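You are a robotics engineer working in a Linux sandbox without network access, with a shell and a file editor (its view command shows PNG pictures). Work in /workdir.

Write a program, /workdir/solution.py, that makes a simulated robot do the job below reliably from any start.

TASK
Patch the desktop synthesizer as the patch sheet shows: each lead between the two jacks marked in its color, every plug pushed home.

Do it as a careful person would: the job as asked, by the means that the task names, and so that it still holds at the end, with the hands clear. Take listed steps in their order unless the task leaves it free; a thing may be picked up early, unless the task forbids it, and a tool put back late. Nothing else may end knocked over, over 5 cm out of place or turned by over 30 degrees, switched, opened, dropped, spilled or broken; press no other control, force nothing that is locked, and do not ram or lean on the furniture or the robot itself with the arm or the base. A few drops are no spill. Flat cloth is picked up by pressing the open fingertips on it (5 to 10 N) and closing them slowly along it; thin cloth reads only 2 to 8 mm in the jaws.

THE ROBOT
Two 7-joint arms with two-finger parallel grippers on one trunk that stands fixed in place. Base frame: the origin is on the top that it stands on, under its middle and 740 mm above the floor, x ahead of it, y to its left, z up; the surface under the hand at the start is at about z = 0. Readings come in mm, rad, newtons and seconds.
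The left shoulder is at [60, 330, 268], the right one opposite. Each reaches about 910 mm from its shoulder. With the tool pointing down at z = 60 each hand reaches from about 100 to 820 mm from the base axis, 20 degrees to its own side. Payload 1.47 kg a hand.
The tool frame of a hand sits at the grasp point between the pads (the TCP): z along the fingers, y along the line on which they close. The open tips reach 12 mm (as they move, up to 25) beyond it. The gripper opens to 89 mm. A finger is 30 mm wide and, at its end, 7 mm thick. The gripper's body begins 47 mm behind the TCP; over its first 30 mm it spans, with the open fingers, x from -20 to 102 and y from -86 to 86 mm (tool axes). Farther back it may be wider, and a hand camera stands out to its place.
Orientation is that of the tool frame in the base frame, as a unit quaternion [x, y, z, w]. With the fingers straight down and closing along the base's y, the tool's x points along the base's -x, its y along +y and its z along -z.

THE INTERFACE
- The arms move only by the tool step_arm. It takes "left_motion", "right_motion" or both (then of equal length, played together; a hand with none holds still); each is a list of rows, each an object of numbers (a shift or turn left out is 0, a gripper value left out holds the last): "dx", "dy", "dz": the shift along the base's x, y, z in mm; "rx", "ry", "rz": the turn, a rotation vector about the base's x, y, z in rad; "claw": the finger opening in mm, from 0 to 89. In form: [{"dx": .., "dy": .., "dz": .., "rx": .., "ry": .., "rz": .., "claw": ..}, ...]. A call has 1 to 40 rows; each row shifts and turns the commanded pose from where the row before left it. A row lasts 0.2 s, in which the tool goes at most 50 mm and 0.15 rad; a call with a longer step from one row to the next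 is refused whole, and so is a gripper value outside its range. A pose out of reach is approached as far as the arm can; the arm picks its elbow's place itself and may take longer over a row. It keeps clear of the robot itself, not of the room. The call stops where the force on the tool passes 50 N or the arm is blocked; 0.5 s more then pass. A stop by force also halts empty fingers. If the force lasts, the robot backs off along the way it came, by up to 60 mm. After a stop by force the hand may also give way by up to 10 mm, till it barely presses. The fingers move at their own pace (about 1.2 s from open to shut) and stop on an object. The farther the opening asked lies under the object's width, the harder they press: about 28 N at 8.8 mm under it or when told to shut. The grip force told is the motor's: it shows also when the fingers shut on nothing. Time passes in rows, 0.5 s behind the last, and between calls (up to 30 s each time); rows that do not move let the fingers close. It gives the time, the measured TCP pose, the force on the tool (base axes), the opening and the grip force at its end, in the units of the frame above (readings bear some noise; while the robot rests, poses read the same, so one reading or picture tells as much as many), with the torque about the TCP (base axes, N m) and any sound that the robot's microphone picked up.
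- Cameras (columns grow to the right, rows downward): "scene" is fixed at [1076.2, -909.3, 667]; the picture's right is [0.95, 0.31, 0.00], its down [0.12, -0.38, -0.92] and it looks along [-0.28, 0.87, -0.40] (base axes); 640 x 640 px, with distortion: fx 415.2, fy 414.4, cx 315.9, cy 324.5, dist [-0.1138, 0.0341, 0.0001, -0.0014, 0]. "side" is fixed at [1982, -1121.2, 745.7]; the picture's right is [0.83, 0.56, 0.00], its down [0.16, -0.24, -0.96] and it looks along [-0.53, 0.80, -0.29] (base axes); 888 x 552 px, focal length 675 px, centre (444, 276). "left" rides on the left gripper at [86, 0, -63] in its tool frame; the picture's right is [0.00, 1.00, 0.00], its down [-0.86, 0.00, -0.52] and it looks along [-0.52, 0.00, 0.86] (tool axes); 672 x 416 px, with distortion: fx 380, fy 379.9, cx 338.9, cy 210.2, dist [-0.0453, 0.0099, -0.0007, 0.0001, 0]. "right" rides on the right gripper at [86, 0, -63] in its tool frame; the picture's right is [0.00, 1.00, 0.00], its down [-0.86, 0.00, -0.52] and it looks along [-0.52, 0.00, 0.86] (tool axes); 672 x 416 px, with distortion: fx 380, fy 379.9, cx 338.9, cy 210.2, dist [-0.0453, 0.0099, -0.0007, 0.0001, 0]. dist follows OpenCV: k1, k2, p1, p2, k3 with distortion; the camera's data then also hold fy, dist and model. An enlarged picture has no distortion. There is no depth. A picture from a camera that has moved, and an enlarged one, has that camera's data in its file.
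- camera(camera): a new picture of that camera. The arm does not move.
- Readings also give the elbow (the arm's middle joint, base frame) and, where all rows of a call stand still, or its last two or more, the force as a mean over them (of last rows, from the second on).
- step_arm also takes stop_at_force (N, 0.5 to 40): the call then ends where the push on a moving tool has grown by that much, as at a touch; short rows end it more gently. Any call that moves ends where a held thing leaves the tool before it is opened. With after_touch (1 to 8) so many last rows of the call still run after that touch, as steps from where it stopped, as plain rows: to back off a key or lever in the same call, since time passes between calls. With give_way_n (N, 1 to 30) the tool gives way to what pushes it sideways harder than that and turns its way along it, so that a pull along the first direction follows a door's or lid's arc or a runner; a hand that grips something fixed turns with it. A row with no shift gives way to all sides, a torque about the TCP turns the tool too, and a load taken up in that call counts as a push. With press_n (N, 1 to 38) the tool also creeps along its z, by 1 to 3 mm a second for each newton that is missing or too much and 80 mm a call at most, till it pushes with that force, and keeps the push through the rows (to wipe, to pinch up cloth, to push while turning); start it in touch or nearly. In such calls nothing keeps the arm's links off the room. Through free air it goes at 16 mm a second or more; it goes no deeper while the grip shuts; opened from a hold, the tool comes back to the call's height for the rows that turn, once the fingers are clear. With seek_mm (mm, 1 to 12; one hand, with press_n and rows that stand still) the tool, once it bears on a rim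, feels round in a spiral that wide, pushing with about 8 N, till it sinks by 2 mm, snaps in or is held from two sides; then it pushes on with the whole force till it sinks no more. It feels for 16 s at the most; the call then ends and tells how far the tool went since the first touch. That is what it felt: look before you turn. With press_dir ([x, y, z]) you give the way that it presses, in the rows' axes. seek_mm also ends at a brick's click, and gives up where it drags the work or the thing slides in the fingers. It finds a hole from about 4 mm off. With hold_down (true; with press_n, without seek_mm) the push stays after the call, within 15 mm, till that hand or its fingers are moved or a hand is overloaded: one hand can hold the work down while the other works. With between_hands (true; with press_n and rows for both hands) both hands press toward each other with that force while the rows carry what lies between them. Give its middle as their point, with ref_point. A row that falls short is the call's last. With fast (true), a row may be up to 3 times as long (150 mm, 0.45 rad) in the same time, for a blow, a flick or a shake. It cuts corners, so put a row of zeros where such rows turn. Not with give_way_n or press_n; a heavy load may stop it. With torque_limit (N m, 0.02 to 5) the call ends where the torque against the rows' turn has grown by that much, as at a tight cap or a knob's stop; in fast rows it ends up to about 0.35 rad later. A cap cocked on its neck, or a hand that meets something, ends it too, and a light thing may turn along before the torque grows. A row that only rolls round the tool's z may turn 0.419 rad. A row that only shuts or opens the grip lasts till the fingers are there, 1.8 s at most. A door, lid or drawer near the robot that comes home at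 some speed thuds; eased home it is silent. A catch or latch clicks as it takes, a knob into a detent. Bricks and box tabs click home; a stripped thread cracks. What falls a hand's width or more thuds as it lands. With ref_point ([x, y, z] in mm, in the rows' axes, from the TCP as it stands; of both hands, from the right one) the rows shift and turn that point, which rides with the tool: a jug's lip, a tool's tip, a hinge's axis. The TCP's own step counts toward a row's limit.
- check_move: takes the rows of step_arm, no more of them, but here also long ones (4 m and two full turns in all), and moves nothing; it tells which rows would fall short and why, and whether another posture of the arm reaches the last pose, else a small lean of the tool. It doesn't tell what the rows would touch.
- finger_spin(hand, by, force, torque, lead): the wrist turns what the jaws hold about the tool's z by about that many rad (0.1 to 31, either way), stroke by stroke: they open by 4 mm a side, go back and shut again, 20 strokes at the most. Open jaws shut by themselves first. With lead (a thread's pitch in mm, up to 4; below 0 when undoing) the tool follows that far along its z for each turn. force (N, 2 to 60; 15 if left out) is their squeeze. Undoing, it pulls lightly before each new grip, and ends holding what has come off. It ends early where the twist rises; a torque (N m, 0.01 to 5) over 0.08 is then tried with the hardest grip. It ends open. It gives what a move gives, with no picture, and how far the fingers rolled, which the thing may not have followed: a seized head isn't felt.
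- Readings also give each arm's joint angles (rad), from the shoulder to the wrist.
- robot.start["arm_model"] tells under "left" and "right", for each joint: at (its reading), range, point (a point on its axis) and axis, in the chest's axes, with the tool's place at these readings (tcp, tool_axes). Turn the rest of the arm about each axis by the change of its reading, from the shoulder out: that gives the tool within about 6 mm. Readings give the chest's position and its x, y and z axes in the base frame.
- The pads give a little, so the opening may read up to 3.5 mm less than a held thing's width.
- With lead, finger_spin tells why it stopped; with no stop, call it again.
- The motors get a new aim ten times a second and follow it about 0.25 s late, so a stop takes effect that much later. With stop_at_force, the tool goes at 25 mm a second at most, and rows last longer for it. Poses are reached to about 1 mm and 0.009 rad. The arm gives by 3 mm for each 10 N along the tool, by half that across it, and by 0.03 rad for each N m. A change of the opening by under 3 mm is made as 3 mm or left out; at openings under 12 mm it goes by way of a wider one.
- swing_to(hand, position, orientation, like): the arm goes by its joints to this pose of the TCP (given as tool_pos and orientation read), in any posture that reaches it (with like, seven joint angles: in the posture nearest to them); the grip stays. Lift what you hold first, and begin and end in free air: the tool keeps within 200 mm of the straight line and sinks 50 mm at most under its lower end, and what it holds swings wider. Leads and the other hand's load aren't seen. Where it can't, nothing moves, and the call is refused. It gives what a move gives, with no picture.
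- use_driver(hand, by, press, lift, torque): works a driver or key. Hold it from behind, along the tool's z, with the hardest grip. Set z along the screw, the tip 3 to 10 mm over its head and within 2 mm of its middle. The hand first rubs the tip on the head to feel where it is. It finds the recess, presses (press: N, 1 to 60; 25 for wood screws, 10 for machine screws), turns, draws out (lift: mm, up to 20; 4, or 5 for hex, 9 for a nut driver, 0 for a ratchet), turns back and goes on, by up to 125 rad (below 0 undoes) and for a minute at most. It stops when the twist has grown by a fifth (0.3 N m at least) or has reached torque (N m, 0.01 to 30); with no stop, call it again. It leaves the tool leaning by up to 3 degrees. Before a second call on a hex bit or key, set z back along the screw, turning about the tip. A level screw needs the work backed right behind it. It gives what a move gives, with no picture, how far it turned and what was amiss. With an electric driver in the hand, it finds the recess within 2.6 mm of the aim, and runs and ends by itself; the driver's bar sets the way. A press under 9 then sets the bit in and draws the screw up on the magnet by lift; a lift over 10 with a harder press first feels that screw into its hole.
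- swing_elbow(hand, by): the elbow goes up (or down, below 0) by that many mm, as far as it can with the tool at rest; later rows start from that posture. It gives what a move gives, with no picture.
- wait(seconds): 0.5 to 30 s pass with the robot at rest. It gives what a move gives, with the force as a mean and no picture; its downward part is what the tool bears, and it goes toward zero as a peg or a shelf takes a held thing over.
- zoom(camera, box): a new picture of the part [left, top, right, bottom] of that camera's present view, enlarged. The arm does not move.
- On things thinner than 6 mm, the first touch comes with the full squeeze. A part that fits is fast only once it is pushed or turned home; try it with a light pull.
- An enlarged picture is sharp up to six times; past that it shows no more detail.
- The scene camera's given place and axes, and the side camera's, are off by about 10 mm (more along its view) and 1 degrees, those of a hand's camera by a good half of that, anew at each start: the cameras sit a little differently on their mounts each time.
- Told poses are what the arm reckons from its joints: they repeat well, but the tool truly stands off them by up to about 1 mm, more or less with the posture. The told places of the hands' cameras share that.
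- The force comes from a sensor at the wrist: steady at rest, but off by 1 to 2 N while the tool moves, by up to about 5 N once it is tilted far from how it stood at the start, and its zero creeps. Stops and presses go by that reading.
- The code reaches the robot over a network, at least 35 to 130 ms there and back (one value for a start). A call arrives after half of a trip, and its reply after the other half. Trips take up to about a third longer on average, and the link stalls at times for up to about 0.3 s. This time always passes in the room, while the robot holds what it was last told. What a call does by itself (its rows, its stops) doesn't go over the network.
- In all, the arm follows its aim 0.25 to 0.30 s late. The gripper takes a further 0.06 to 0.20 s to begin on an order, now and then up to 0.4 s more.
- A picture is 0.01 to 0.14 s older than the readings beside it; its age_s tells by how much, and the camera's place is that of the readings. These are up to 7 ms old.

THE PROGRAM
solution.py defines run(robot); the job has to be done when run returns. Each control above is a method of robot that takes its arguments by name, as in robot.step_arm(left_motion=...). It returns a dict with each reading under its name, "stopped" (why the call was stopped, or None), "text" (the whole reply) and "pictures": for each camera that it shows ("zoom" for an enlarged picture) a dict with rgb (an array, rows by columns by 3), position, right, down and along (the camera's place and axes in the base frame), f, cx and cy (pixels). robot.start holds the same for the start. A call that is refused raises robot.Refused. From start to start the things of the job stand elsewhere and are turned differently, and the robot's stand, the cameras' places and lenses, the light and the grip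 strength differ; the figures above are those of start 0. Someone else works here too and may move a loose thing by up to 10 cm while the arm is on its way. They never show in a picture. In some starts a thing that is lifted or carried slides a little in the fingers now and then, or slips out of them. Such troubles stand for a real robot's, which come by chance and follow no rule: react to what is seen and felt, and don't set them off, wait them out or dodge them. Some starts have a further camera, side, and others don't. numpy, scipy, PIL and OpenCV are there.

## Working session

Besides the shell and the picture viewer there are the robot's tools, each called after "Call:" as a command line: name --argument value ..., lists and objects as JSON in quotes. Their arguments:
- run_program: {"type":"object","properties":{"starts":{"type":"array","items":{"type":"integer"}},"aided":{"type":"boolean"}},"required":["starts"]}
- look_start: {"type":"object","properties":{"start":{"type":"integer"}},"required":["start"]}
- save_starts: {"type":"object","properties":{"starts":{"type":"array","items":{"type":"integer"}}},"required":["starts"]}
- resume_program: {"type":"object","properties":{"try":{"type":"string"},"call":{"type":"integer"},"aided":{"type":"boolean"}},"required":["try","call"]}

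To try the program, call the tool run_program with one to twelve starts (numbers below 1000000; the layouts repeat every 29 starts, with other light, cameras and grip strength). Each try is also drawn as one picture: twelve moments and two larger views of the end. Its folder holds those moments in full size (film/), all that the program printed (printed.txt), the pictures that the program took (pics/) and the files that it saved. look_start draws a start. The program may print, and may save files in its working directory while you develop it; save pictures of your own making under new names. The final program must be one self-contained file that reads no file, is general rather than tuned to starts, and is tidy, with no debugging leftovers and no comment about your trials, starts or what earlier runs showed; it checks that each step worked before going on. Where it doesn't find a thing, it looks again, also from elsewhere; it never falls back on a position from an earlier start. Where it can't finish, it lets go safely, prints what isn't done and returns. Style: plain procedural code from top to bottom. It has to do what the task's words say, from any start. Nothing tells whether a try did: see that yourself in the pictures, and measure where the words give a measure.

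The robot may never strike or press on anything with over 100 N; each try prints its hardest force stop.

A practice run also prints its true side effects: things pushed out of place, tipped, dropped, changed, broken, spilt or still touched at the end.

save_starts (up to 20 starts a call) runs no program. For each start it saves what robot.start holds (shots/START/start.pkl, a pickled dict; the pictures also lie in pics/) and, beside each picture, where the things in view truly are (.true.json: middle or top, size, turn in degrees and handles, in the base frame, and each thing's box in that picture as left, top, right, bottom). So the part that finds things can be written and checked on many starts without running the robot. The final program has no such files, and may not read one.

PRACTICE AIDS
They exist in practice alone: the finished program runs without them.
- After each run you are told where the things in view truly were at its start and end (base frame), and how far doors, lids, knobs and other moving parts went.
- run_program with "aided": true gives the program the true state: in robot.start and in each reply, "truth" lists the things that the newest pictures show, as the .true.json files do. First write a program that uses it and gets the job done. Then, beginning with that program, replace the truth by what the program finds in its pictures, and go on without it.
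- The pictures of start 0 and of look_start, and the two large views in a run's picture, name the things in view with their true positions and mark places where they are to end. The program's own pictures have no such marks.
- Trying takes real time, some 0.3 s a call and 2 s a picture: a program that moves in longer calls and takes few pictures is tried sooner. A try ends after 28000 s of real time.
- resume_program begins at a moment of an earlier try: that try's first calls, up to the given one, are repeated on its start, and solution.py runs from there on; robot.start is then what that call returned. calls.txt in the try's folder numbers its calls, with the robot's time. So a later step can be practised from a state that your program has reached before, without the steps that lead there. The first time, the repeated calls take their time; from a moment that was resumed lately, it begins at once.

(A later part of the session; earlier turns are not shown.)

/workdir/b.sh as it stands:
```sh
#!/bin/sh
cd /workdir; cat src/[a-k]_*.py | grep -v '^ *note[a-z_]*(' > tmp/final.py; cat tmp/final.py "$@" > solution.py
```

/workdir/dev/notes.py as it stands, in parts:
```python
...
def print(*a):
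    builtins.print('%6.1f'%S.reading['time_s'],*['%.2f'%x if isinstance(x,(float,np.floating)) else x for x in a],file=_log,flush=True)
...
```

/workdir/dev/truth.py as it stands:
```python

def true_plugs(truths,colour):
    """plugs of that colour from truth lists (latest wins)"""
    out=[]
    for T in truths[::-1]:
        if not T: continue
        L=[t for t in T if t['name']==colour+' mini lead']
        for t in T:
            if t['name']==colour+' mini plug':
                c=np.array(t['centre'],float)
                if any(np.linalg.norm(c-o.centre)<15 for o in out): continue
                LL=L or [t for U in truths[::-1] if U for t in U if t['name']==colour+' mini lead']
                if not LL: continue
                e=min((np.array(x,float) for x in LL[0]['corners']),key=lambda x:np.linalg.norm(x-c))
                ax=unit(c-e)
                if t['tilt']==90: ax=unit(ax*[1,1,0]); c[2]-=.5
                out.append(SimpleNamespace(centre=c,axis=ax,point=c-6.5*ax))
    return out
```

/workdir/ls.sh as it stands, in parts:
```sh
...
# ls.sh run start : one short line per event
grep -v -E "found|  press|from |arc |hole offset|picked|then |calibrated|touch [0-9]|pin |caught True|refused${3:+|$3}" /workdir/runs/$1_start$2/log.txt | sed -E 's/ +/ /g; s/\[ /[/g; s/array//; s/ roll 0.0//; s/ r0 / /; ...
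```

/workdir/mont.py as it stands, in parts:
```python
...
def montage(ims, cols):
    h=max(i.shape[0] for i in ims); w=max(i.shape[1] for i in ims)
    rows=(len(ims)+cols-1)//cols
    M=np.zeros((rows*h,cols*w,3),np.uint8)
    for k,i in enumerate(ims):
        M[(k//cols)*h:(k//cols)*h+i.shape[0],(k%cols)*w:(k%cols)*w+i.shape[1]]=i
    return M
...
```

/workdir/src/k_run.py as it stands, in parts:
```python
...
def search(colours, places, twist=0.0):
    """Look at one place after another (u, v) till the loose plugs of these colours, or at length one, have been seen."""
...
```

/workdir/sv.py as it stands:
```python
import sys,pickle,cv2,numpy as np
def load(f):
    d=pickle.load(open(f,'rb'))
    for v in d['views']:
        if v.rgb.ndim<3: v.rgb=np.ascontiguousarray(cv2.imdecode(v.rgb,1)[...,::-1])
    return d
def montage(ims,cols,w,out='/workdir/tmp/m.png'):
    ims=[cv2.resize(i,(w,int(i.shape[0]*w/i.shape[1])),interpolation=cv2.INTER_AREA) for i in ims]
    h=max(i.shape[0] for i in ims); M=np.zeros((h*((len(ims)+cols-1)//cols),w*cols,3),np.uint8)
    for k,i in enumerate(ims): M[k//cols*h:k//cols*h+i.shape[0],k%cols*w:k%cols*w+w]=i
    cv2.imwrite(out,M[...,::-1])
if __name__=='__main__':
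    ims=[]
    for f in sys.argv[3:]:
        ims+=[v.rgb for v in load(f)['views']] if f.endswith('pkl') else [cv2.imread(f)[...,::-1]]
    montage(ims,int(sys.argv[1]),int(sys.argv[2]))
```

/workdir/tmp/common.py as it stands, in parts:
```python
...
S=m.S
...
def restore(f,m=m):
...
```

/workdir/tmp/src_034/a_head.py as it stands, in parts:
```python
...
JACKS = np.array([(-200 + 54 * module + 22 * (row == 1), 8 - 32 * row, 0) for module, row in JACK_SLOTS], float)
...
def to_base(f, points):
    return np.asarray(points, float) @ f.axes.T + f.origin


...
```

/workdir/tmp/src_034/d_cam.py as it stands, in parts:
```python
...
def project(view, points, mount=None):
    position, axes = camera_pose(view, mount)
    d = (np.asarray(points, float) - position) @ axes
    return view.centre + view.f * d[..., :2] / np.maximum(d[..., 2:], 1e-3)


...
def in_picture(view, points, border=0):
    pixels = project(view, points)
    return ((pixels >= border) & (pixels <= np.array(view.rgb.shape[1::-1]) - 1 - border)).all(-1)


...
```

Call:
run_program --starts '[325,326,328,330,333,334,335,337,338,344,345,346]'

```text
start 325: the program ran to its end; ended at 2435 s after 1417 calls; force stops 1, the hardest at 50 N; side effects: none; picture: runs/034_start325/film.png
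truly, at the start (base frame, mm): red mini lead middle [150.0, 123.0, 11.0]; red mini plug middle [-4.0, 122.0, 14.0], turned 88.0 degrees; red mini plug middle [303.0, 123.0, 14.0], turned -93.0 degrees; orange mini lead middle [150.0, 187.0, 11.0]; orange mini plug middle [-4.0, 186.0, 14.0], turned 88.0 degrees; orange mini plug middle [303.0, 187.0, 14.0], turned -92.0 degrees; yellow mini lead middle [165.0, -484.0, 11.0]; yellow mini plug middle [11.0, -484.0, 14.0], turned 88.0 degrees; yellow mini plug middle [318.0, -484.0, 14.0], turned -92.0 degrees; green mini lead middle [150.0, 155.0, 11.0]; green mini plug middle [-4.0, 154.0, 14.0], turned 88.0 degrees; green mini plug middle [303.0, 155.0, 14.0], turned -92.0 degrees; blue mini lead middle [165.0, -548.0, 11.0]; blue mini plug middle [11.0, -548.0, 14.0], turned 88.0 degrees; blue mini plug middle [318.0, -548.0, 14.0], turned -92.0 degrees; purple mini lead middle [150.0, 91.0, 11.0]
truly, at the end (base frame, mm): red mini lead middle [225.0, 12.0, 140.0]; red mini plug middle [189.0, 23.0, 57.0], turned -31.0 degrees; red mini plug middle [252.0, -33.0, 57.0], turned 108.0 degrees; orange mini lead middle [223.0, -75.0, 129.0]; orange mini plug middle [251.0, -87.0, 57.0], turned -156.0 degrees; orange mini plug middle [188.0, -31.0, 57.0], turned 9.0 degrees; yellow mini lead middle [215.0, -91.0, 139.0]; yellow mini plug middle [219.0, -54.0, 57.0], turned -72.0 degrees; yellow mini plug middle [249.0, -141.0, 58.0], turned 110.0 degrees; green mini lead middle [221.0, -159.0, 82.0]; green mini plug middle [248.0, -195.0, 57.0], turned -62.0 degrees; green mini plug middle [187.0, -85.0, 57.0], turned 151.0 degrees; blue mini lead middle [172.0, -261.0, 132.0]; blue mini plug middle [181.0,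 -301.0, 57.0], turned -167.0 degrees; blue mini plug middle [215.0, -216.0, 58.0], turned 158.0 degrees; purple mini lead middle [213.0, -204.0, 140.0]

start 326: the program ran to its end; ended at 2111 s after 1188 calls; force stops 0; side effects: none; picture: runs/034_start326/film.png
truly, at the start (base frame, mm): red mini lead middle [485.0, -274.0, 11.0]; red mini plug middle [638.0, -274.0, 14.0], turned -93.0 degrees; red mini plug middle [332.0, -274.0, 14.0], turned 87.0 degrees; orange mini lead middle [485.0, -338.0, 11.0]; orange mini plug middle [638.0, -338.0, 14.0], turned -92.0 degrees; orange mini plug middle [332.0, -338.0, 14.0], turned 88.0 degrees; yellow mini lead middle [485.0, 334.0, 11.0]; yellow mini plug middle [638.0, 334.0, 14.0], turned -92.0 degrees; yellow mini plug middle [332.0, 334.0, 14.0], turned 88.0 degrees; green mini lead middle [485.0, -306.0, 11.0]; green mini plug middle [638.0, -306.0, 14.0], turned -93.0 degrees; green mini plug middle [332.0, -306.0, 14.0], turned 87.0 degrees; blue mini lead middle [485.0, 398.0, 11.0]; blue mini plug middle [638.0, 398.0, 14.0], turned -92.0 degrees; blue mini plug middle [332.0, 398.0, 14.0], turned 88.0 degrees; purple mini lead middle [485.0, -242.0, 11.0]
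truly, at the end (base frame, mm): red mini lead middle [425.0, -143.0, 144.0]; red mini plug middle [406.0, -113.0, 57.0], turned -77.0 degrees; red mini plug middle [460.0, -176.0, 57.0], turned 95.0 degrees; orange mini lead middle [419.0, -83.0, 114.0]; orange mini plug middle [469.0, -123.0, 57.0], turned 127.0 degrees; orange mini plug middle [415.0, -59.0, 57.0], turned -59.0 degrees; yellow mini lead middle [410.0, -63.0, 122.0]; yellow mini plug middle [424.0, -6.0, 57.0], turned 51.0 degrees; yellow mini plug middle [441.0, -96.0, 57.0], turned -157.0 degrees; green mini lead middle [442.0, -27.0, 134.0]; green mini plug middle [478.0, -70.0, 57.0], turned 163.0 degrees; green mini plug middle [432.0, 47.0, 57.0], turned -88.0 degrees; blue mini lead middle [464.0, 102.0, 122.0]; blue mini plug middle [513.0, 143.0, 58.0], turned -43.0 degrees; blue mini plug middle [468.0, 64.0, 57.0], turned -177.0 degrees; purple mini lead middle [435.0, 59.0, 121.0]

start 328: the program ran to its end; ended at 2728 s after 1596 calls; force stops 0; side effects: none; picture: runs/034_start328/film.png
truly, at the start (base frame, mm): red mini lead middle [156.0, 139.0, 11.0]; red mini plug middle [3.0, 148.0, 14.0], turned 84.0 degrees; red mini plug middle [309.0, 129.0, 14.0], turned -96.0 degrees; orange mini lead middle [160.0, 203.0, 11.0]; orange mini plug middle [7.0, 212.0, 14.0], turned 84.0 degrees; orange mini plug middle [313.0, 193.0, 14.0], turned -96.0 degrees; yellow mini lead middle [165.0, -484.0, 11.0]; yellow mini plug middle [11.0, -484.0, 14.0], turned 88.0 degrees; yellow mini plug middle [318.0, -484.0, 14.0], turned -92.0 degrees; green mini lead middle [158.0, 171.0, 11.0]; green mini plug middle [5.0, 180.0, 14.0], turned 84.0 degrees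; green mini plug middle [311.0, 161.0, 14.0], turned -96.0 degrees; blue mini lead middle [165.0, -548.0, 11.0]; blue mini plug middle [11.0, -548.0, 14.0], turned 88.0 degrees; blue mini plug middle [318.0, -548.0, 14.0], turned -92.0 degrees; purple mini lead middle [154.0, 107.0, 11.0]
truly, at the end (base frame, mm): red mini lead middle [220.0, 11.0, 142.0]; red mini plug middle [254.0, -27.0, 57.0], turned 112.0 degrees; red mini plug middle [188.0, 24.0, 57.0], turned -47.0 degrees; orange mini lead middle [228.0, -73.0, 136.0]; orange mini plug middle [256.0, -81.0, 57.0], turned 163.0 degrees; orange mini plug middle [190.0, -29.0, 57.0], turned 9.0 degrees; yellow mini lead middle [231.0, -64.0, 113.0]; yellow mini plug middle [223.0, -50.0, 57.0], turned -66.0 degrees; yellow mini plug middle [259.0, -135.0, 57.0], turned 112.0 degrees; green mini lead middle [232.0, -123.0, 116.0]; green mini plug middle [192.0, -83.0, 58.0], turned -26.0 degrees; green mini plug middle [261.0, -189.0, 57.0], turned 110.0 degrees; blue mini lead middle [181.0, -259.0, 97.0]; blue mini plug middle [201.0, -299.0, 57.0], turned 176.0 degrees; blue mini plug middle [230.0, -212.0, 57.0], turned -18.0 degrees; purple mini lead middle [251.0, -186.0, 81.0]

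start 330: the program ran to its end; ended at 2140 s after 1193 calls; force stops 0; side effects: none; picture: runs/034_start330/film.png
truly, at the start (base frame, mm): red mini lead middle [497.0, -279.0, 11.0]; red mini plug middle [650.0, -279.0, 14.0], turned -93.0 degrees; red mini plug middle [343.0, -279.0, 14.0], turned 87.0 degrees; orange mini lead middle [497.0, -343.0, 11.0]; orange mini plug middle [650.0, -343.0, 14.0], turned -92.0 degrees; orange mini plug middle [343.0, -343.0, 14.0], turned 88.0 degrees; yellow mini lead middle [485.0, 335.0, 11.0]; yellow mini plug middle [639.0, 341.0, 14.0], turned -90.0 degrees; yellow mini plug middle [332.0, 330.0, 14.0], turned 90.0 degrees; green mini lead middle [497.0, -311.0, 11.0]; green mini plug middle [650.0, -311.0, 14.0], turned -93.0 degrees; green mini plug middle [343.0, -311.0, 14.0], turned 87.0 degrees; blue mini lead middle [483.0, 399.0, 11.0]; blue mini plug middle [636.0, 405.0, 14.0], turned -90.0 degrees; blue mini plug middle [330.0, 394.0, 14.0], turned 90.0 degrees; purple mini lead middle [497.0, -247.0, 11.0]
truly, at the end (base frame, mm): red mini lead middle [451.0, -154.0, 110.0]; red mini plug middle [431.0, -122.0, 57.0], turned -61.0 degrees; red mini plug middle [500.0, -170.0, 58.0], turned 56.0 degrees; orange mini lead middle [428.0, -106.0, 113.0]; orange mini plug middle [427.0, -68.0, 57.0], turned -70.0 degrees; orange mini plug middle [495.0, -117.0, 57.0], turned 140.0 degrees; yellow mini lead middle [431.0, -52.0, 142.0]; yellow mini plug middle [423.0, -14.0, 57.0], turned -86.0 degrees; yellow mini plug middle [462.0, -97.0, 57.0], turned 99.0 degrees; green mini lead middle [475.0, 14.0, 83.0]; green mini plug middle [491.0, -63.0, 57.0], turned 25.0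 degrees; green mini plug middle [419.0, 40.0, 58.0], turned -55.0 degrees; blue mini lead middle [430.0, 98.0, 123.0]; blue mini plug middle [474.0, 153.0, 57.0], turned -69.0 degrees; blue mini plug middle [449.0, 64.0, 58.0], turned -163.0 degrees; purple mini lead middle [418.0, 51.0, 119.0]

start 333: the program ran to its end; ended at 2147 s after 1242 calls; force stops 0; side effects: none; picture: runs/034_start333/film.png
truly, at the start (base frame, mm): red mini lead middle [487.0, -375.0, 11.0]; red mini plug middle [640.0, -375.0, 14.0], turned -92.0 degrees; red mini plug middle [333.0, -376.0, 14.0], turned 88.0 degrees; orange mini lead middle [487.0, -439.0, 11.0]; orange mini plug middle [640.0, -439.0, 14.0], turned -92.0 degrees; orange mini plug middle [333.0, -440.0, 14.0], turned 88.0 degrees; yellow mini lead middle [485.0, 234.0, 11.0]; yellow mini plug middle [638.0, 234.0, 14.0], turned -92.0 degrees; yellow mini plug middle [332.0, 234.0, 14.0], turned 88.0 degrees; green mini lead middle [487.0, -407.0, 11.0]; green mini plug middle [640.0, -407.0, 14.0], turned -92.0 degrees; green mini plug middle [333.0, -408.0, 14.0], turned 88.0 degrees; blue mini lead middle [485.0, 298.0, 11.0]; blue mini plug middle [638.0, 298.0, 14.0], turned -92.0 degrees; blue mini plug middle [332.0, 298.0, 14.0], turned 88.0 degrees; purple mini lead middle [486.0, -343.0, 11.0]
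truly, at the end (base frame, mm): red mini lead middle [406.0, -243.0, 138.0]; red mini plug middle [394.0, -216.0, 57.0], turned -73.0 degrees; red mini plug middle [450.0, -278.0, 57.0], turned 77.0 degrees; orange mini lead middle [393.0, -202.0, 91.0]; orange mini plug middle [457.0, -224.0, 57.0], turned 131.0 degrees; orange mini plug middle [401.0, -162.0, 57.0], turned -54.0 degrees; yellow mini lead middle [402.0, -168.0, 132.0]; yellow mini plug middle [429.0, -198.0, 57.0], turned -140.0 degrees; yellow mini plug middle [408.0, -109.0, 57.0], turned 47.0 degrees; green mini lead middle [428.0, -128.0, 135.0]; green mini plug middle [415.0, -55.0, 57.0], turned -85.0 degrees; green mini plug middle [464.0, -171.0, 57.0], turned 165.0 degrees; blue mini lead middle [494.0, -19.0, 103.0]; blue mini plug middle [450.0, -38.0, 57.0], turned -18.0 degrees; blue mini plug middle [493.0, 44.0, 57.0], turned 124.0 degrees; purple mini lead middle [486.0, -16.0, 106.0]

start 334: the program ran to its end; ended at 3593 s after 2189 calls; force stops 0; side effects: none; picture: runs/034_start334/film.png
truly, at the start (base frame, mm): red mini lead middle [158.0, 136.0, 11.0]; red mini plug middle [5.0, 137.0, 14.0], turned 87.0 degrees; red mini plug middle [312.0, 134.0, 14.0], turned -93.0 degrees; orange mini lead middle [159.0, 200.0, 11.0]; orange mini plug middle [5.0, 201.0, 14.0], turned 87.0 degrees; orange mini plug middle [312.0, 198.0, 14.0], turned -93.0 degrees; yellow mini lead middle [165.0, -484.0, 11.0]; yellow mini plug middle [12.0, -484.0, 14.0], turned 88.0 degrees; yellow mini plug middle [318.0, -484.0, 14.0], turned -92.0 degrees; green mini lead middle [159.0, 168.0, 11.0]; green mini plug middle [5.0, 169.0, 14.0], turned 87.0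 degrees; green mini plug middle [312.0, 166.0, 14.0], turned -93.0 degrees; blue mini lead middle [165.0, -548.0, 11.0]; blue mini plug middle [12.0, -548.0, 14.0], turned 88.0 degrees; blue mini plug middle [318.0, -548.0, 14.0], turned -92.0 degrees; purple mini lead middle [158.0, 104.0, 11.0]
truly, at the end (base frame, mm): red mini lead middle [223.0, 4.0, 142.0]; red mini plug middle [190.0, 16.0, 57.0], turned -46.0 degrees; red mini plug middle [257.0, -35.0, 57.0], turned 113.0 degrees; orange mini lead middle [250.0, -48.0, 92.0]; orange mini plug middle [193.0, -38.0, 57.0], turned -24.0 degrees; orange mini plug middle [260.0, -89.0, 57.0], turned 110.0 degrees; yellow mini lead middle [241.0, -97.0, 108.0]; yellow mini plug middle [226.0, -58.0, 57.0], turned -71.0 degrees; yellow mini plug middle [262.0, -143.0, 57.0], turned 113.0 degrees; green mini lead middle [233.0, -128.0, 101.0]; green mini plug middle [196.0, -92.0, 57.0], turned -5.0 degrees; green mini plug middle [265.0, -197.0, 57.0], turned 112.0 degrees; blue mini lead middle [182.0, -264.0, 105.0]; blue mini plug middle [207.0, -308.0, 57.0], turned 172.0 degrees; blue mini plug middle [234.0, -220.0, 57.0], turned -35.0 degrees; purple mini lead middle [225.0, -208.0, 138.0]

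start 335: the program ran to its end; ended at 2036 s after 1148 calls; force stops 0; side effects: none; picture: runs/034_start335/film.png
truly, at the start (base frame, mm): red mini lead middle [482.0, -234.0, 11.0]; red mini plug middle [636.0, -234.0, 14.0], turned -93.0 degrees; red mini plug middle [329.0, -233.0, 14.0], turned 87.0 degrees; orange mini lead middle [482.0, -298.0, 11.0]; orange mini plug middle [636.0, -298.0, 14.0], turned -93.0 degrees; orange mini plug middle [329.0, -297.0, 14.0], turned 87.0 degrees; yellow mini lead middle [485.0, 384.0, 11.0]; yellow mini plug middle [638.0, 384.0, 14.0], turned -92.0 degrees; yellow mini plug middle [332.0, 384.0, 14.0], turned 88.0 degrees; green mini lead middle [482.0, -266.0, 11.0]; green mini plug middle [636.0, -266.0, 14.0], turned -93.0 degrees; green mini plug middle [329.0, -265.0, 14.0], turned 87.0 degrees; blue mini lead middle [485.0, 448.0, 11.0]; blue mini plug middle [638.0, 448.0, 14.0], turned -92.0 degrees; blue mini plug middle [332.0, 448.0, 14.0], turned 88.0 degrees; purple mini lead middle [483.0, -202.0, 11.0]
truly, at the end (base frame, mm): red mini lead middle [414.0, -84.0, 140.0]; red mini plug middle [393.0, -62.0, 58.0], turned -68.0 degrees; red mini plug middle [453.0, -120.0, 57.0], turned 79.0 degrees; orange mini lead middle [416.0, -72.0, 123.0]; orange mini plug middle [397.0, -8.0, 57.0], turned -82.0 degrees; orange mini plug middle [457.0, -66.0, 57.0], turned 170.0 degrees; yellow mini lead middle [399.0, -11.0, 133.0]; yellow mini plug middle [400.0, 46.0, 57.0], turned 54.0 degrees; yellow mini plug middle [427.0, -42.0, 57.0], turned -156.0 degrees; green mini lead middle [422.0, 27.0, 134.0]; green mini plug middle [461.0, -13.0, 57.0], turned 168.0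 degrees; green mini plug middle [404.0, 100.0, 57.0], turned -80.0 degrees; blue mini lead middle [425.0, 156.0, 123.0]; blue mini plug middle [475.0, 203.0, 57.0], turned -80.0 degrees; blue mini plug middle [437.0, 119.0, 57.0], turned -172.0 degrees; purple mini lead middle [406.0, 113.0, 120.0]

start 337: the program ran to its end; ended at 2260 s after 1291 calls; force stops 0; side effects: none; picture: runs/034_start337/film.png
truly, at the start (base frame, mm): red mini lead middle [484.0, -297.0, 11.0]; red mini plug middle [638.0, -299.0, 14.0], turned -93.0 degrees; red mini plug middle [331.0, -295.0, 14.0], turned 87.0 degrees; orange mini lead middle [483.0, -361.0, 11.0]; orange mini plug middle [637.0, -363.0, 14.0], turned -93.0 degrees; orange mini plug middle [330.0, -359.0, 14.0], turned 87.0 degrees; yellow mini lead middle [482.0, 331.0, 11.0]; yellow mini plug middle [635.0, 323.0, 14.0], turned -96.0 degrees; green mini lead middle [484.0, -329.0, 11.0]; green mini plug middle [637.0, -331.0, 14.0], turned -93.0 degrees; green mini plug middle [330.0, -327.0, 14.0], turned 87.0 degrees; blue mini lead middle [485.0, 395.0, 11.0]; blue mini plug middle [638.0, 386.0, 14.0], turned -96.0 degrees; blue mini plug middle [332.0, 404.0, 14.0], turned 84.0 degrees; purple mini lead middle [485.0, -265.0, 11.0]; purple mini plug middle [638.0, -267.0, 14.0], turned -93.0 degrees
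truly, at the end (base frame, mm): red mini lead middle [427.0, -154.0, 142.0]; red mini plug middle [404.0, -132.0, 57.0], turned -64.0 degrees; red mini plug middle [469.0, -185.0, 57.0], turned 87.0 degrees; orange mini lead middle [409.0, -122.0, 91.0]; orange mini plug middle [403.0, -78.0, 57.0], turned -67.0 degrees; orange mini plug middle [468.0, -130.0, 57.0], turned 138.0 degrees; yellow mini lead middle [397.0, -85.0, 112.0]; yellow mini plug middle [402.0, -24.0, 58.0], turned 64.0 degrees; yellow mini plug middle [436.0, -109.0, 57.0], turned -139.0 degrees; green mini lead middle [425.0, -39.0, 135.0]; green mini plug middle [467.0, -77.0, 57.0], turned 173.0 degrees; green mini plug middle [401.0, 30.0, 57.0], turned -77.0 degrees; blue mini lead middle [416.0, 89.0, 122.0]; blue mini plug middle [433.0, 53.0, 57.0], turned -165.0 degrees; blue mini plug middle [463.0, 140.0, 57.0], turned -81.0 degrees; purple mini lead middle [401.0, 43.0, 122.0]

start 338: the program ran to its end; ended at 2501 s after 1402 calls; force stops 1, the hardest at 50 N; side effects: none; picture: runs/034_start338/film.png
truly, at the start (base frame, mm): red mini lead middle [483.0, -293.0, 11.0]; red mini plug middle [636.0, -288.0, 14.0], turned -91.0 degrees; red mini plug middle [329.0, -298.0, 14.0], turned 89.0 degrees; orange mini lead middle [485.0, -357.0, 11.0]; orange mini plug middle [638.0, -352.0, 14.0], turned -91.0 degrees; orange mini plug middle [331.0, -362.0, 14.0], turned 89.0 degrees; yellow mini lead middle [485.0, 334.0, 11.0]; yellow mini plug middle [638.0, 334.0, 14.0], turned -92.0 degrees; green mini lead middle [484.0, -325.0, 11.0]; green mini plug middle [637.0, -320.0, 14.0], turned -91.0 degrees; green mini plug middle [330.0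, -330.0, 14.0], turned 89.0 degrees; blue mini lead middle [485.0, 398.0, 11.0]; blue mini plug middle [638.0, 398.0, 14.0], turned -92.0 degrees; blue mini plug middle [332.0, 398.0, 14.0], turned 88.0 degrees; purple mini lead middle [482.0, -261.0, 11.0]; purple mini plug middle [635.0, -256.0, 14.0], turned -91.0 degrees
truly, at the end (base frame, mm): red mini lead middle [442.0, -139.0, 144.0]; red mini plug middle [413.0, -117.0, 57.0], turned -64.0 degrees; red mini plug middle [475.0, -173.0, 57.0], turned 87.0 degrees; orange mini lead middle [433.0, -128.0, 111.0]; orange mini plug middle [415.0, -63.0, 58.0], turned -79.0 degrees; orange mini plug middle [477.0, -119.0, 57.0], turned 145.0 degrees; yellow mini lead middle [412.0, -73.0, 108.0]; yellow mini plug middle [416.0, -9.0, 57.0], turned 62.0 degrees; yellow mini plug middle [446.0, -96.0, 57.0], turned -129.0 degrees; green mini lead middle [434.0, -29.0, 131.0]; green mini plug middle [418.0, 45.0, 57.0], turned -81.0 degrees; green mini plug middle [479.0, -65.0, 57.0], turned 170.0 degrees; blue mini lead middle [436.0, 103.0, 112.0]; blue mini plug middle [450.0, 66.0, 57.0], turned -169.0 degrees; blue mini plug middle [485.0, 151.0, 57.0], turned -56.0 degrees; purple mini lead middle [424.0, 42.0, 119.0]

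start 344: the program ran to its end; ended at 3329 s after 2089 calls; force stops 0; side effects: none; picture: runs/034_start344/film.png
truly, at the start (base frame, mm): red mini lead middle [156.0, 444.0, 11.0]; red mini plug middle [3.0, 449.0, 14.0], turned 85.0 degrees; red mini plug middle [310.0, 439.0, 14.0], turned -95.0 degrees; orange mini lead middle [158.0, 508.0, 11.0]; orange mini plug middle [5.0, 513.0, 14.0], turned 86.0 degrees; orange mini plug middle [312.0, 503.0, 14.0], turned -94.0 degrees; yellow mini lead middle [165.0, -184.0, 11.0]; yellow mini plug middle [11.0, -184.0, 14.0], turned 88.0 degrees; yellow mini plug middle [318.0, -184.0, 14.0], turned -92.0 degrees; green mini lead middle [157.0, 476.0, 11.0]; green mini plug middle [4.0, 481.0, 14.0], turned 86.0 degrees; green mini plug middle [311.0, 471.0, 14.0], turned -94.0 degrees; blue mini lead middle [165.0, -248.0, 11.0]; blue mini plug middle [11.0, -248.0, 14.0], turned 88.0 degrees; blue mini plug middle [318.0, -248.0, 14.0], turned -92.0 degrees; purple mini lead middle [155.0, 412.0, 11.0]
truly, at the end (base frame, mm): red mini lead middle [181.0, 267.0, 95.0]; red mini plug middle [249.0, 251.0, 57.0], turned 54.0 degrees; red mini plug middle [187.0, 307.0, 57.0], turned -166.0 degrees; orange mini lead middle [225.0, 253.0, 114.0]; orange mini plug middle [185.0, 253.0, 57.0], turned 55.0 degrees; orange mini plug middle [247.0, 197.0, 57.0], turned -113.0 degrees; yellow mini lead middle [251.0, 207.0, 108.0]; yellow mini plug middle [244.0, 143.0, 58.0], turned -113.0 degrees; yellow mini plug middle [216.0, 230.0, 57.0], turned 35.0 degrees; green mini lead middle [209.0, 111.0, 76.0]; green mini plug middle [183.0, 199.0, 57.0], turned -3.0 degrees; green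 mini plug middle [242.0, 89.0, 57.0], turned -110.0 degrees; blue mini lead middle [200.0, 39.0, 93.0]; blue mini plug middle [210.0, 68.0, 60.0], turned -3.0 degrees; blue mini plug middle [174.0, -16.0, 58.0], turned 111.0 degrees; purple mini lead middle [223.0, 92.0, 112.0]

start 345: the program ran to its end; ended at 3631 s after 2394 calls; force stops 0; side effects: skiff lead pink is still touched; skiff lead white is still touched; picture: runs/034_start345/film.png
truly, at the start (base frame, mm): red mini lead middle [147.0, 142.0, 11.0]; red mini plug middle [-6.0, 148.0, 14.0], turned 85.0 degrees; red mini plug middle [300.0, 135.0, 14.0], turned -95.0 degrees; orange mini lead middle [150.0, 205.0, 11.0]; orange mini plug middle [-4.0, 212.0, 14.0], turned 85.0 degrees; orange mini plug middle [303.0, 199.0, 14.0], turned -95.0 degrees; yellow mini lead middle [169.0, -479.0, 11.0]; yellow mini plug middle [15.0, -470.0, 14.0], turned 85.0 degrees; yellow mini plug middle [322.0, -487.0, 14.0], turned -95.0 degrees; green mini lead middle [148.0, 174.0, 11.0]; green mini plug middle [-5.0, 180.0, 14.0], turned 85.0 degrees; green mini plug middle [302.0, 167.0, 14.0], turned -95.0 degrees; blue mini lead middle [165.0, -542.0, 11.0]; blue mini plug middle [12.0, -534.0, 14.0], turned 85.0 degrees; blue mini plug middle [319.0, -551.0, 14.0], turned -96.0 degrees; purple mini lead middle [146.0, 110.0, 11.0]
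truly, at the end (base frame, mm): red mini lead middle [147.0, 142.0, 11.0]; red mini plug middle [-6.0, 148.0, 14.0], turned 86.0 degrees; red mini plug middle [301.0, 135.0, 14.0], turned -94.0 degrees; orange mini lead middle [150.0, 205.0, 11.0]; orange mini plug middle [-4.0, 212.0, 14.0], turned 86.0 degrees; orange mini plug middle [303.0, 199.0, 14.0], turned -94.0 degrees; yellow mini lead middle [169.0, -482.0, 11.0]; yellow mini plug middle [16.0, -470.0, 14.0], turned 83.0 degrees; yellow mini plug middle [323.0, -484.0, 14.0], turned -78.0 degrees; green mini lead middle [211.0, -127.0, 137.0]; green mini plug middle [174.0, -89.0, 58.0], turned -8.0 degrees; green mini plug middle [243.0, -194.0, 57.0], turned 112.0 degrees; blue mini lead middle [165.0, -261.0, 109.0]; blue mini plug middle [212.0, -218.0, 57.0], turned -27.0 degrees; blue mini plug middle [184.0, -305.0, 57.0], turned 172.0 degrees; purple mini lead middle [231.0, -225.0, 113.0]

start 346: the program ran to its end; ended at 2809 s after 1731 calls; force stops 0; side effects: none; picture: runs/034_start346/film.png
truly, at the start (base frame, mm): red mini lead middle [149.0, 134.0, 11.0]; red mini plug middle [-4.0, 144.0, 14.0], turned 84.0 degrees; red mini plug middle [302.0, 124.0, 14.0], turned -96.0 degrees; orange mini lead middle [154.0, 198.0, 11.0]; orange mini plug middle [0.0, 208.0, 14.0], turned 84.0 degrees; orange mini plug middle [307.0, 188.0, 14.0], turned -96.0 degrees; yellow mini lead middle [165.0, -484.0, 11.0]; yellow mini plug middle [11.0, -484.0, 14.0], turned 88.0 degrees; yellow mini plug middle [318.0, -484.0, 14.0], turned -92.0 degrees; green mini lead middle [151.0, 166.0, 11.0]; green mini plug middle [-2.0, 176.0, 14.0], turned 84.0 degrees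; green mini plug middle [305.0, 156.0, 14.0], turned -96.0 degrees; blue mini lead middle [165.0, -548.0, 11.0]; blue mini plug middle [11.0, -548.0, 14.0], turned 88.0 degrees; blue mini plug middle [318.0, -548.0, 14.0], turned -92.0 degrees; purple mini lead middle [147.0, 102.0, 11.0]
truly, at the end (base frame, mm): red mini lead middle [220.0, 17.0, 142.0]; red mini plug middle [187.0, 28.0, 57.0], turned -48.0 degrees; red mini plug middle [252.0, -23.0, 57.0], turned 112.0 degrees; orange mini lead middle [222.0, -76.0, 126.0]; orange mini plug middle [254.0, -77.0, 58.0], turned -151.0 degrees; orange mini plug middle [188.0, -25.0, 57.0], turned 10.0 degrees; yellow mini lead middle [228.0, -80.0, 141.0]; yellow mini plug middle [221.0, -46.0, 57.0], turned -72.0 degrees; yellow mini plug middle [256.0, -131.0, 57.0], turned 113.0 degrees; green mini lead middle [226.0, -104.0, 109.0]; green mini plug middle [258.0, -185.0, 57.0], turned 152.0 degrees; green mini plug middle [190.0, -79.0, 58.0], turned 151.0 degrees; blue mini lead middle [222.0, -255.0, 83.0]; blue mini plug middle [197.0, -295.0, 57.0], turned 167.0 degrees; blue mini plug middle [227.0, -208.0, 57.0], turned -44.0 degrees; purple mini lead middle [232.0, -219.0, 120.0]
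```

```bash
cd /workdir; for s in 325 326 328 330 333 334 335 337 338 344 345 346; do echo "--- $s: $(tail -1 runs/034_start$s/log.txt | cut -c1-100)"; grep -E "lead:|SOUND|STOP|Trying|While|plan cable|blind|shows|Stopping|short|stuck|Traceback|check " runs/034_start$s/log.txt | sed -E 's/ +/ /g; s/^ ?([0-9]+)\.[0-9]/\1/; s/The ([a-z]+) lead:/\1:/' | cut -c1-110; done
```

```text
--- 325: 2435.1 All leads are patched.
1234 pink: the pink plug is not where it was
1548 STOP stopped in row 1 (right hand): the force on the tool passed its limit at 50 N (the readings are from
1549 SOUND ['heard: thud']
1549 STOP stopped in row 28 (right hand): the held thing left the tool; the commanded pose is now the measured
1561 green: the fingers have no good hold of the plug (0.0 mm)
--- 326: 2110.4 All leads are patched.
--- 328: 2727.5 All leads are patched.
1247 pink: the pink plug is not where it was
1355 pink: no way to take the pink lead
1468 plan cable pink 160.00 move right 6.45 roll 0.6 [array([ -46., -189.])]
--- 330: 2140.3 All leads are patched.
355 stuck F [-5.2 -5.4 4. ] w11.2
989 short time_s: 989.6
989 green: the arm did not get there
--- 333: 2146.8 All leads are patched.
1505 blind
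--- 334: 3593.4 All leads are patched.
287 white: the fingers got no good hold of the plug (0.0 mm)
400 white: the fingers got no good hold of the plug (0.0 mm)
523 white: the fingers got no good hold of the plug (0.0 mm)
620 plan cable white 40.00 move right 8.88 roll 0.0 [array([278., 107.])]
1230 blue: the plug does not turn in the fingers
1863 pink: the pink plug is not where it was
1918 pink: no way to take the pink lead
2022 pink: no way to take the pink lead
2124 plan cable pink 168.00 move left 5.43 roll 0.0 [array([ -46., -189.])]
2677 yellow: the plug does not turn in the fingers
3074 stuck F [-1.6 -9.6 4.5] w11.2
3111 orange: the orange plug is not where it was
3187 plan cable orange 118.00 move right 4.49 roll 0.0 [array([-257., -130.])]
--- 335: 2036.4 All leads are patched.
1879 stuck F [-2.5 7. 2.7] w11.2
1890 stuck F [-1.4 1.8 3.1] w11.2
--- 337: 2259.6 All leads are patched.
2074 white: the pin did not find the jack
--- 338: 2501.3 All leads are patched.
1263 STOP stopped in row 1 (left hand): the force on the tool passed its limit at 50 N (the readings are from 
1264 stuck F [ 0.9 -0.5 -0.9] w11.1
1529 stuck F [2.7 1. 8.1] w11.1
1533 stuck F [-0.7 -0.2 0.1] w11.5
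1561 stuck F [0.9 4.1 8.7] w10.7
1575 purple: the plug did not go home
1847 purple: the purple plug is not where it was
--- 344: 3329.0 All leads are patched.
450 STOP stopped in row 5 (right hand): the held thing left the tool; the commanded pose is now the measured o
452 red: the fingers have no good hold of the plug (0.0 mm)
970 SOUND ['heard: thud']
970 STOP stopped in row 20 (left hand): the held thing left the tool; the commanded pose is now the measured o
978 yellow: the fingers have no good hold of the plug (0.0 mm)
1184 plan cable yellow 40.00 move left 2.95 roll 0.0 [array([ 127., -130.])]
1330 yellow: no way to take the yellow lead
2519 STOP stopped in row 8 (left hand): the held thing left the tool; the commanded pose is now the measured o
2523 blue: the fingers have no good hold of the plug (0.0 mm)
2633 plan cable blue 168.00 move right 5.84 roll 0.0 [array([ -62., -164.])]
2766 blue: no way to take the blue lead
2901 plan cable blue 40.00 move left 4.07 roll 0.0 [array([326., 18.])]
3062 stuck F [3.9 3.4 4.3] w11.2
3081 stuck F [8.3 6.4 4.8] w11.2
--- 345: 3631.1 enough
336 white: the fingers got no good hold of the plug (0.0 mm)
463 white: the fingers got no good hold of the plug (0.0 mm)
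602 white: the fingers got no good hold of the plug (0.0 mm)
718 plan cable white 40.00 move right 10.27 roll 0.0 [array([344., 123.])]
941 white: the fingers got no good hold of the plug (0.0 mm)
1089 white: the fingers got no good hold of the plug (0.0 mm)
1238 white: the fingers got no good hold of the plug (0.0 mm)
1317 white: no way to take the white lead
1458 white: the fingers got no good hold of the plug (0.0 mm)
1684 blue: no way to take the blue lead
1851 blue: the plug does not turn in the fingers
2297 plan cable purple 158.00 move left 4.75 roll 0.0 [array([-145., -30.])]
2319 purple: the hand was stopped: stopped in row 2 (left hand): the force on the tool changed by as much as w
2322 While laying it down: the hand was stopped: stopped in row 1 (left hand): the force on the tool changed b
2727 pink: the pin did not find the jack
2947 pink: the pink plug is not where it was
3049 pink: no way to take the pink lead
3166 pink: no way to take the pink lead
3302 pink: no way to take the pink lead
3412 pink: no way to take the pink lead
--- 346: 2809.3 All leads are patched.
819 blue: the plug lies too flat in the fingers
1210 plan cable purple 104.00 move left 2.97 roll 0.0 [array([ -38., -178.])]
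1332 plan cable purple 126.00 move left 4.28 roll 0.0 [array([ -95., -130.])]
1705 pink: the pink plug is not where it was
1812 pink: no way to take the pink lead
```

```bash
cd /workdir; awk '$1>3030 && $1<3130' runs/034_start344/log.txt | sed -E 's/ +/ /g; s/\[ /[/g' | cut -c1-110 | grep -v " arc " | head -70; grep -A3 "^3[0-9][0-9][0-9]" /dev/null; tail -3 runs/034_start344/printed.txt | cut -c1-300; ls runs/034_start344
```

```text
3040.4 caught True sunk 5.28
3044.4 sideways [-5.6 2.8 -0.4]
3044.4 from 17.56
3045.2 press 16.50 [-1.5 1.2 2.5] False
3046.1 press 15.47 [-0.5 3. 6.2] False
3046.9 press 15.11 [-0.6 2.4 9.3] False
3047.7 press 13.60 [-0.1 0.8 10.5] False
3048.5 press 12.14 [-0.6 1.5 14.8] False
3049.3 press 11.67 [-0.7 1.6 18.2] False
3050.1 press 10.23 [2.1 0.9 18. ] False
3050.9 press 9.27 [0.8 1.8 20.6] False
3051.7 press 7.67 [-0.1 2.2 23.1] False
3052.5 press 6.30 [-0.5 1.4 25.9] False
3053.3 press 5.77 [0.7 2.1 27.4] False
3054.1 press 5.07 [1.1 1. 27.5] False
3054.9 press 4.39 [0.5 0.6 27.8] False
3055.7 press 3.86 [0.5 0.7 27.4] False
3056.6 press 2.59 [-1.5 0. 28.1] False
3057.3 press 2.16 [0.4 0.9 27.8] False
3058.2 press 1.16 [0.5 1.1 28.8] False
3059.0 press 1.06 [0.6 0.9 28.5] False
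3059.8 press 0.95 [-1. -1.6 27.9] False
3060.6 press -0.24 [0.1 0.8 29.5] False
3062.2 stuck F [3.9 3.4 4.3] w11.2
3067.1 from 5.78
3067.9 press 5.84 [-2.5 -2.7 4.3] False
3068.7 press 5.98 [-2.6 1.5 13.6] False
3069.5 press 5.94 [-1.8 2.9 19.2] False
3070.3 press 5.74 [-2.7 3.3 24. ] False
3071.1 press 5.57 [-3.6 3.3 29.5] False
3071.9 press 5.53 [-3. 4.4 35.1] False
3072.7 press 4.99 [-3.6 3.7 39.2] False
3073.5 press 4.41 [-1.8 2.2 40.2] False
3074.3 press 4.08 [0.1 2.8 40.3] False
3075.2 press 3.86 [-1.7 0.3 40.2] False
3076.0 press 3.73 [0. 1. 40.4] False
3076.8 press 2.82 [-0.1 -0.5 40.7] False
3077.6 press 2.82 [0.1 -0.4 40.6] False
3078.4 press 1.22 [0.7 0.2 38.2] False
3079.2 press 1.18 [0.1 -0.6 39.9] False
3080.0 press 1.22 [-1.3 2.6 44.8] False
3081.6 stuck F [8.3 6.4 4.8] w11.2
3086.3 from 11.36
3087.1 press 11.27 [-1.8 -2.2 4.3] False
3087.9 press 11.20 [-3.1 -0.9 10.1] False
3088.7 press 11.06 [-2. 1.4 16.1] False
3089.5 press 11.00 [-2.9 3.7 22. ] False
3090.3 press 9.86 [-2.9 1.8 24.2] True
3101.0 == blue 14 real 5831 cpu 196
3101.0 plan white l j18 2.9 t55 r0 yaw 20 H 345 rest [40 -157 -41] -130
3118.9 seen 0.92 [265.9 -207.2 -37.2] yaw -88 dip 13 off 1 
3118.9 then l j18 2.8 t55 r0 yaw 20 H 345 rest [40 -157 -41] -130
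3128.8 picked F [-0.2 0.4 0.9] w11.2
calls.txt
film
film.png
log.txt
pics
printed.txt
s0275_red.jpg
s0393_red.jpg
s0452_fail_red.jpg
s0567_red.jpg
s0646_red.jpg
s0796_hooked.jpg
s0806_orange.jpg
s0916_orange.jpg
s0978_fail_yellow.jpg
s0978_felt.jpg
s1122_yellow.jpg
s1235_yellow.jpg
s1330_fail_yellow.jpg
s1535_yellow.jpg
s1603_green.jpg
s1746_green.jpg
s1837_hooked.jpg
s1840_hooked.jpg
s1844_hooked.jpg
s1847_hooked.jpg
s1857_green.jpg
s1989_pink.jpg
s2074_pink.jpg
s2134_purple.jpg
s2279_purple.jpg
s2370_purple.jpg
s2492_blue.jpg
s2523_fail_blue.jpg
s2523_felt.jpg
s2672_blue.jpg
s2766_fail_blue.jpg
s2962_blue.jpg
s3101_blue.jpg
s3220_white.jpg
s3306_white.jpg
solution.py
views
```

```bash
cd /workdir; cat > tmp/jz.py <<'EOF'
"""jz.py JACK R pkls : crops round a jack"""
from common import *
j,R=int(sys.argv[1]),float(sys.argv[2]); ims=[]
for f in sys.argv[3:]:
    d=restore(f); P=m.to_base(S.synth,m.JACKS[j]+12*m.UP)
    for v in d['views']:
        if not m.in_picture(v,P): continue
        c=m.project(v,P); k=160/(R*v.f/np.linalg.norm(P-v.told[0]))
        ims.append(cv2.warpAffine(v.rgb,np.array([[k,0,160-c[0]*k],[0,k,160-c[1]*k]]),(320,320),flags=cv2.INTER_CUBIC))
montage(ims,min(5,len(ims)),320)
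EOF
./b.sh dev/truth.py; ls runs/034_start344/views | tail -8; python3 tmp/jz.py 11 55 runs/034_start344/views/30[0-9]*_tip.pkl runs/034_start344/views/33*_check.pkl;  awk '$1>2960 && $1<3041' runs/034_start344/log.txt | sed -E 's/ +/ /g; s/\[ /[/g' | cut -c1-110
```

```text
3027_tip.pkl
3118_plug.pkl
3177_tip.pkl
3233_plug.pkl
3239_plug.pkl
3270_tip.pkl
3321_check.pkl
tables.pkl
2962.3 == blue 13 real 5338 cpu 192
2974.3 found blue 0.80 [320 4 -31] y-12 d18
2974.3 plan blue l j11 1.8 t55 r0 yaw 80 H 225 
2986.9 seen 0.95 [321. 3.9 -31.9] yaw -13 dip 16 off 1 
2986.9 then l j11 1.8 t55 r0 yaw 80 H 225 
2996.6 picked F [-0.2 1.2 1.5] w11.2
3022.9 hole offset [-1.2 -0.2 0. ] 1
3027.8 touch 28.3 F [0.3 -1.4 1.3] w11.2
3027.8 pin 1.58 [15. -0.1 40.8]
3033.3 arc [-14.8 -0.1 27.1] F [-0.3 -0.4 1. ] w11.2
3034.8 arc [-13.2 -0.3 26. ] F [-4.6 0.3 5.6] w11.2
3036.2 arc [-9.8 0.4 27.6] F [-5.4 -1.1 5.8] w11.2
3037.6 arc [-5. 0.5 28.7] F [-4.7 -0.6 5.5] w11.2
3039.0 arc [-1.8 0.5 29. ] F [-5. -0.3 3.9] w11.2
3040.4 arc [2.1 0.6 28.5] F [-5.2 -1.5 3.8] w11.2
3040.4 caught True sunk 5.28
```

View /workdir/tmp/m.png

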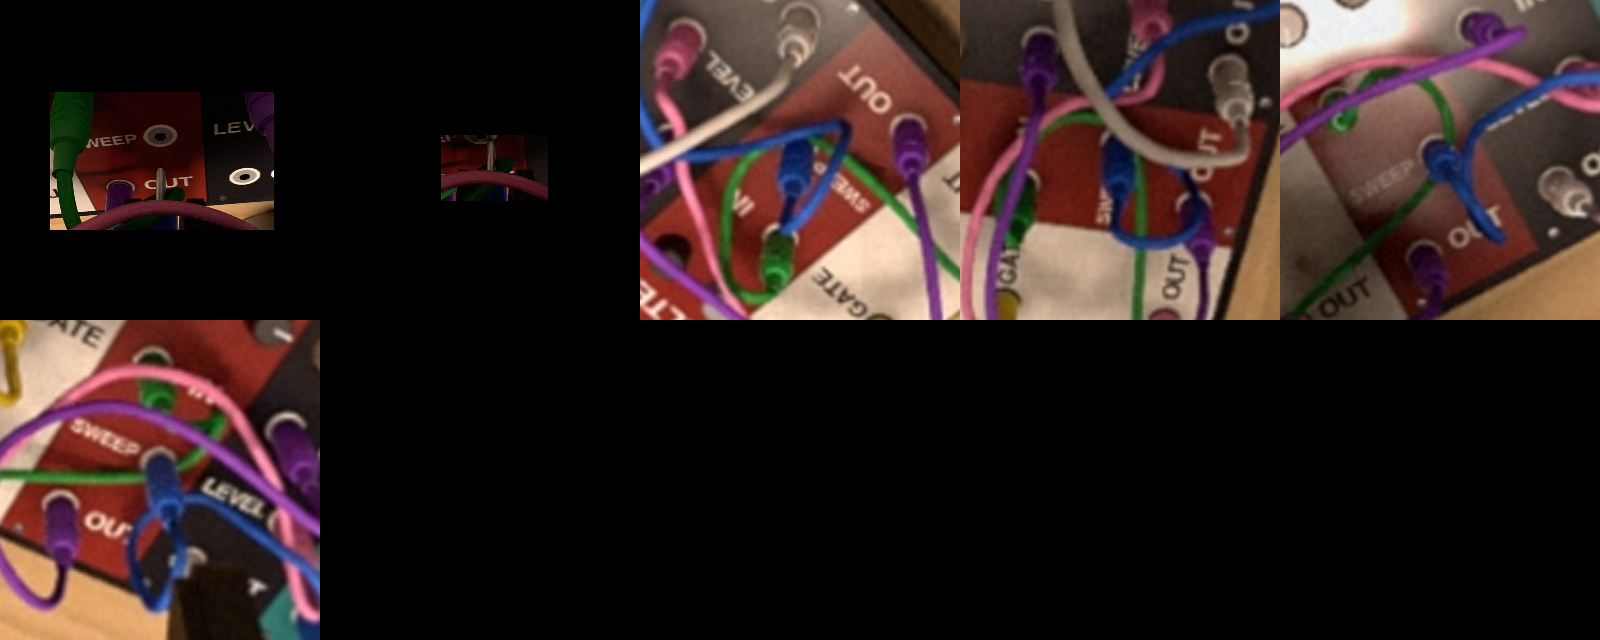

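```bash
cd /workdir; cat > tmp/pr.py <<'EOF'
import re,glob,sys,numpy as np
for f in sorted(glob.glob('runs/03[14]_start*/log.txt')):
    seqs=[];cur=None;jack=None;k=0
    for l in open(f):
        w=l.replace('[',' ').replace(']',' ').split()
        if len(w)<2: continue
        m=re.search(r' [lr] j(\d+) ',l)
        if m: jack=int(m.group(1))
        if w[1]=='sideways': k=0
        if w[1]=='from': cur=dict(t=float(w[0]),j=jack,k=k,z0=float(w[2]),p=[]); seqs.append(cur); k+=1
        if w[1]=='press': cur['p'].append((float(w[2]),float(w[5]),w[6]=='True'))
    pk=[];odd=[];zs=[]
    for s in seqs:
        P=s['p']; i=next((i for i,p in enumerate(P) if p[2]),None)
        if i is None: odd.append('%d:j%d#%d NO %.0fN z%.0f>%.0f'%(s['t'],s['j'],s['k'],max([p[1] for p in P]+[0]),s['z0'],P[-1][0] if P else 0)); continue
        before=max([p[1] for p in P[:i]]+[0]); pk.append(before)
        if s['k']: odd.append('%d:j%d#%d %.0f>%.0fN dz%.1f'%(s['t'],s['j'],s['k'],before,P[i][1],P[max(i-1,0)][0]-P[-1][0]))
        else: zs.append((P[max(i-1,0)][0]-P[-1][0],P[-1][0],P[i][1]-before))
    zs=np.array(zs)
    print(f[14:17],'F',np.percentile(pk,[0,50,100]).round().astype(int),'dz',np.percentile(zs[:,0],[0,50,100]).round(1),'end',np.percentile(zs[:,1],[0,50,100]).round(1),*odd,sep=' ')
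EOF
python3 tmp/pr.py | cut -c1-250; awk '$1>2270 && $1<2362' runs/034_start344/log.txt | grep "press\|from" | sed -E 's/ +/ /g; s/\[ /[/g' | cut -c1-60 | tr '\n' ';'
```

```text
290 F [ 8 16 26] dz [1.5 3.2 4.4] end [1.9 5.3 7.3]
291 F [ 8 14 21] dz [1.8 3.1 4.4] end [2.  4.8 7.8] 1026:j11#0 NO 30N z13>9 1044:j11#1 NO 17N z3>-1 1055:j11#2 17>14N dz3.1 1714:j7#0 NO 30N z17>9 1732:j7#1 18>18N dz1.3
292 F [ 8 13 20] dz [1.2 3.3 5. ] end [2.8 6.  7.7]
293 F [ 8 13 25] dz [1.4 2.9 4.3] end [1.4 5.2 8.1] 1931:j8#0 NO 31N z15>10 1948:j8#1 NO 43N z11>10 1966:j8#2 NO 41N z11>8
294 F [ 8 14 29] dz [1.6 2.7 4.4] end [2.2 4.5 6.3] 1966:j12#0 NO 31N z16>11 1983:j12#1 10>10N dz2.7
295 F [ 9 13 28] dz [2.  2.6 4.7] end [0.1 4.8 7. ]
298 F [12 15 24] dz [0.8 2.9 6.1] end [0.1 5.3 7.9]
300 F [11 20 25] dz [1.6 3.6 4.6] end [2.6 5.  7.9]
302 F [ 8 17 27] dz [1.5 3.4 4. ] end [1.6 3.9 6.1]
303 F [ 9 20 25] dz [1.4 2.8 4.5] end [2.  5.2 7.8]
307 F [ 8 17 23] dz [1.9 3.  4.5] end [3.  5.9 7.2] 2076:j18#0 NO 28N z17>-1 2099:j18#1 NO 40N z6>-1 2118:j18#2 NO 0N z-1>0
312 F [10 15 27] dz [1.4 3.9 4.8] end [3.5 4.8 6.4]
325 F [ 8 15 22] dz [1.9 2.9 4.1] end [1.8 6.4 7.2]
326 F [10 19 22] dz [1.5 3.8 5.2] end [3.1 6.1 8.6]
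328 F [ 9 18 26] dz [1.7 3.4 5.2] end [2.2 4.7 6.2]
330 F [ 8 15 35] dz [1.5 3.  4.6] end [1.6 5.3 6.6] 341:j1#0 NO 34N z13>1 359:j1#1 35>40N dz0.1
333 F [ 9 18 22] dz [1.9 3.8 4.4] end [3.4 5.1 7.1]
334 F [10 16 23] dz [1.5 2.7 4.7] end [2.3 5.2 8.1] 3059:j5#0 NO 30N z15>10 3078:j5#1 15>17N dz2.1
335 F [ 9 19 25] dz [1.4 3.2 5. ] end [2.9 5.1 7.2] 1861:j18#0 NO 29N z16>2 1883:j18#1 NO 13N z8>-1 1895:j18#2 10>12N dz2.2
337 F [ 8 17 25] dz [1.3 2.8 4.1] end [3.2 5.6 7.6]
338 F [10 16 30] dz [1.5 3.7 4.6] end [0.8 4.7 6.7] 1246:j14#0 NO 29N z16>3 1269:j14#1 10>11N dz2.4 1510:j12#0 NO 26N z19>-1 1533:j12#1 NO 0N z-1>0 1539:j12#2 NO 40N z16>-1 1565:j12#3 NO 21N z2>-0
344 F [10 20 24] dz [1.9 3.  4.2] end [0.6 4.9 7.4] 3044:j11#0 NO 30N z18>-0 3067:j11#1 NO 45N z6>1 3086:j11#2 22>24N dz1.1
345 F [ 9 19 22] dz [2.  3.3 4.1] end [4.4 5.3 6.6]
346 F [ 8 12 24] dz [1.7 2.6 4.5] end [1.6 5.  6.8]
2354.4 from 14.87;2355.2 press 14.23 [0.5 0.8 3.5] False;2356.0 press 13.05 [-0.2 1.6 5.7] False;2356.9 press 10.79 [-1.7 0. 5.7] False;2357.7 press 10.27 [0.3 1.7 9.7] False;2358.5 press 9.40 [0.4 0.8 12.3] False;2359.3 press 8.30 [-2.1 1.7 16.1] False;2360.1 press 6.92 [1.1 1.1 15.6] False;2360.9 press 4.08 [-1. 0.9 16.4] True;
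```

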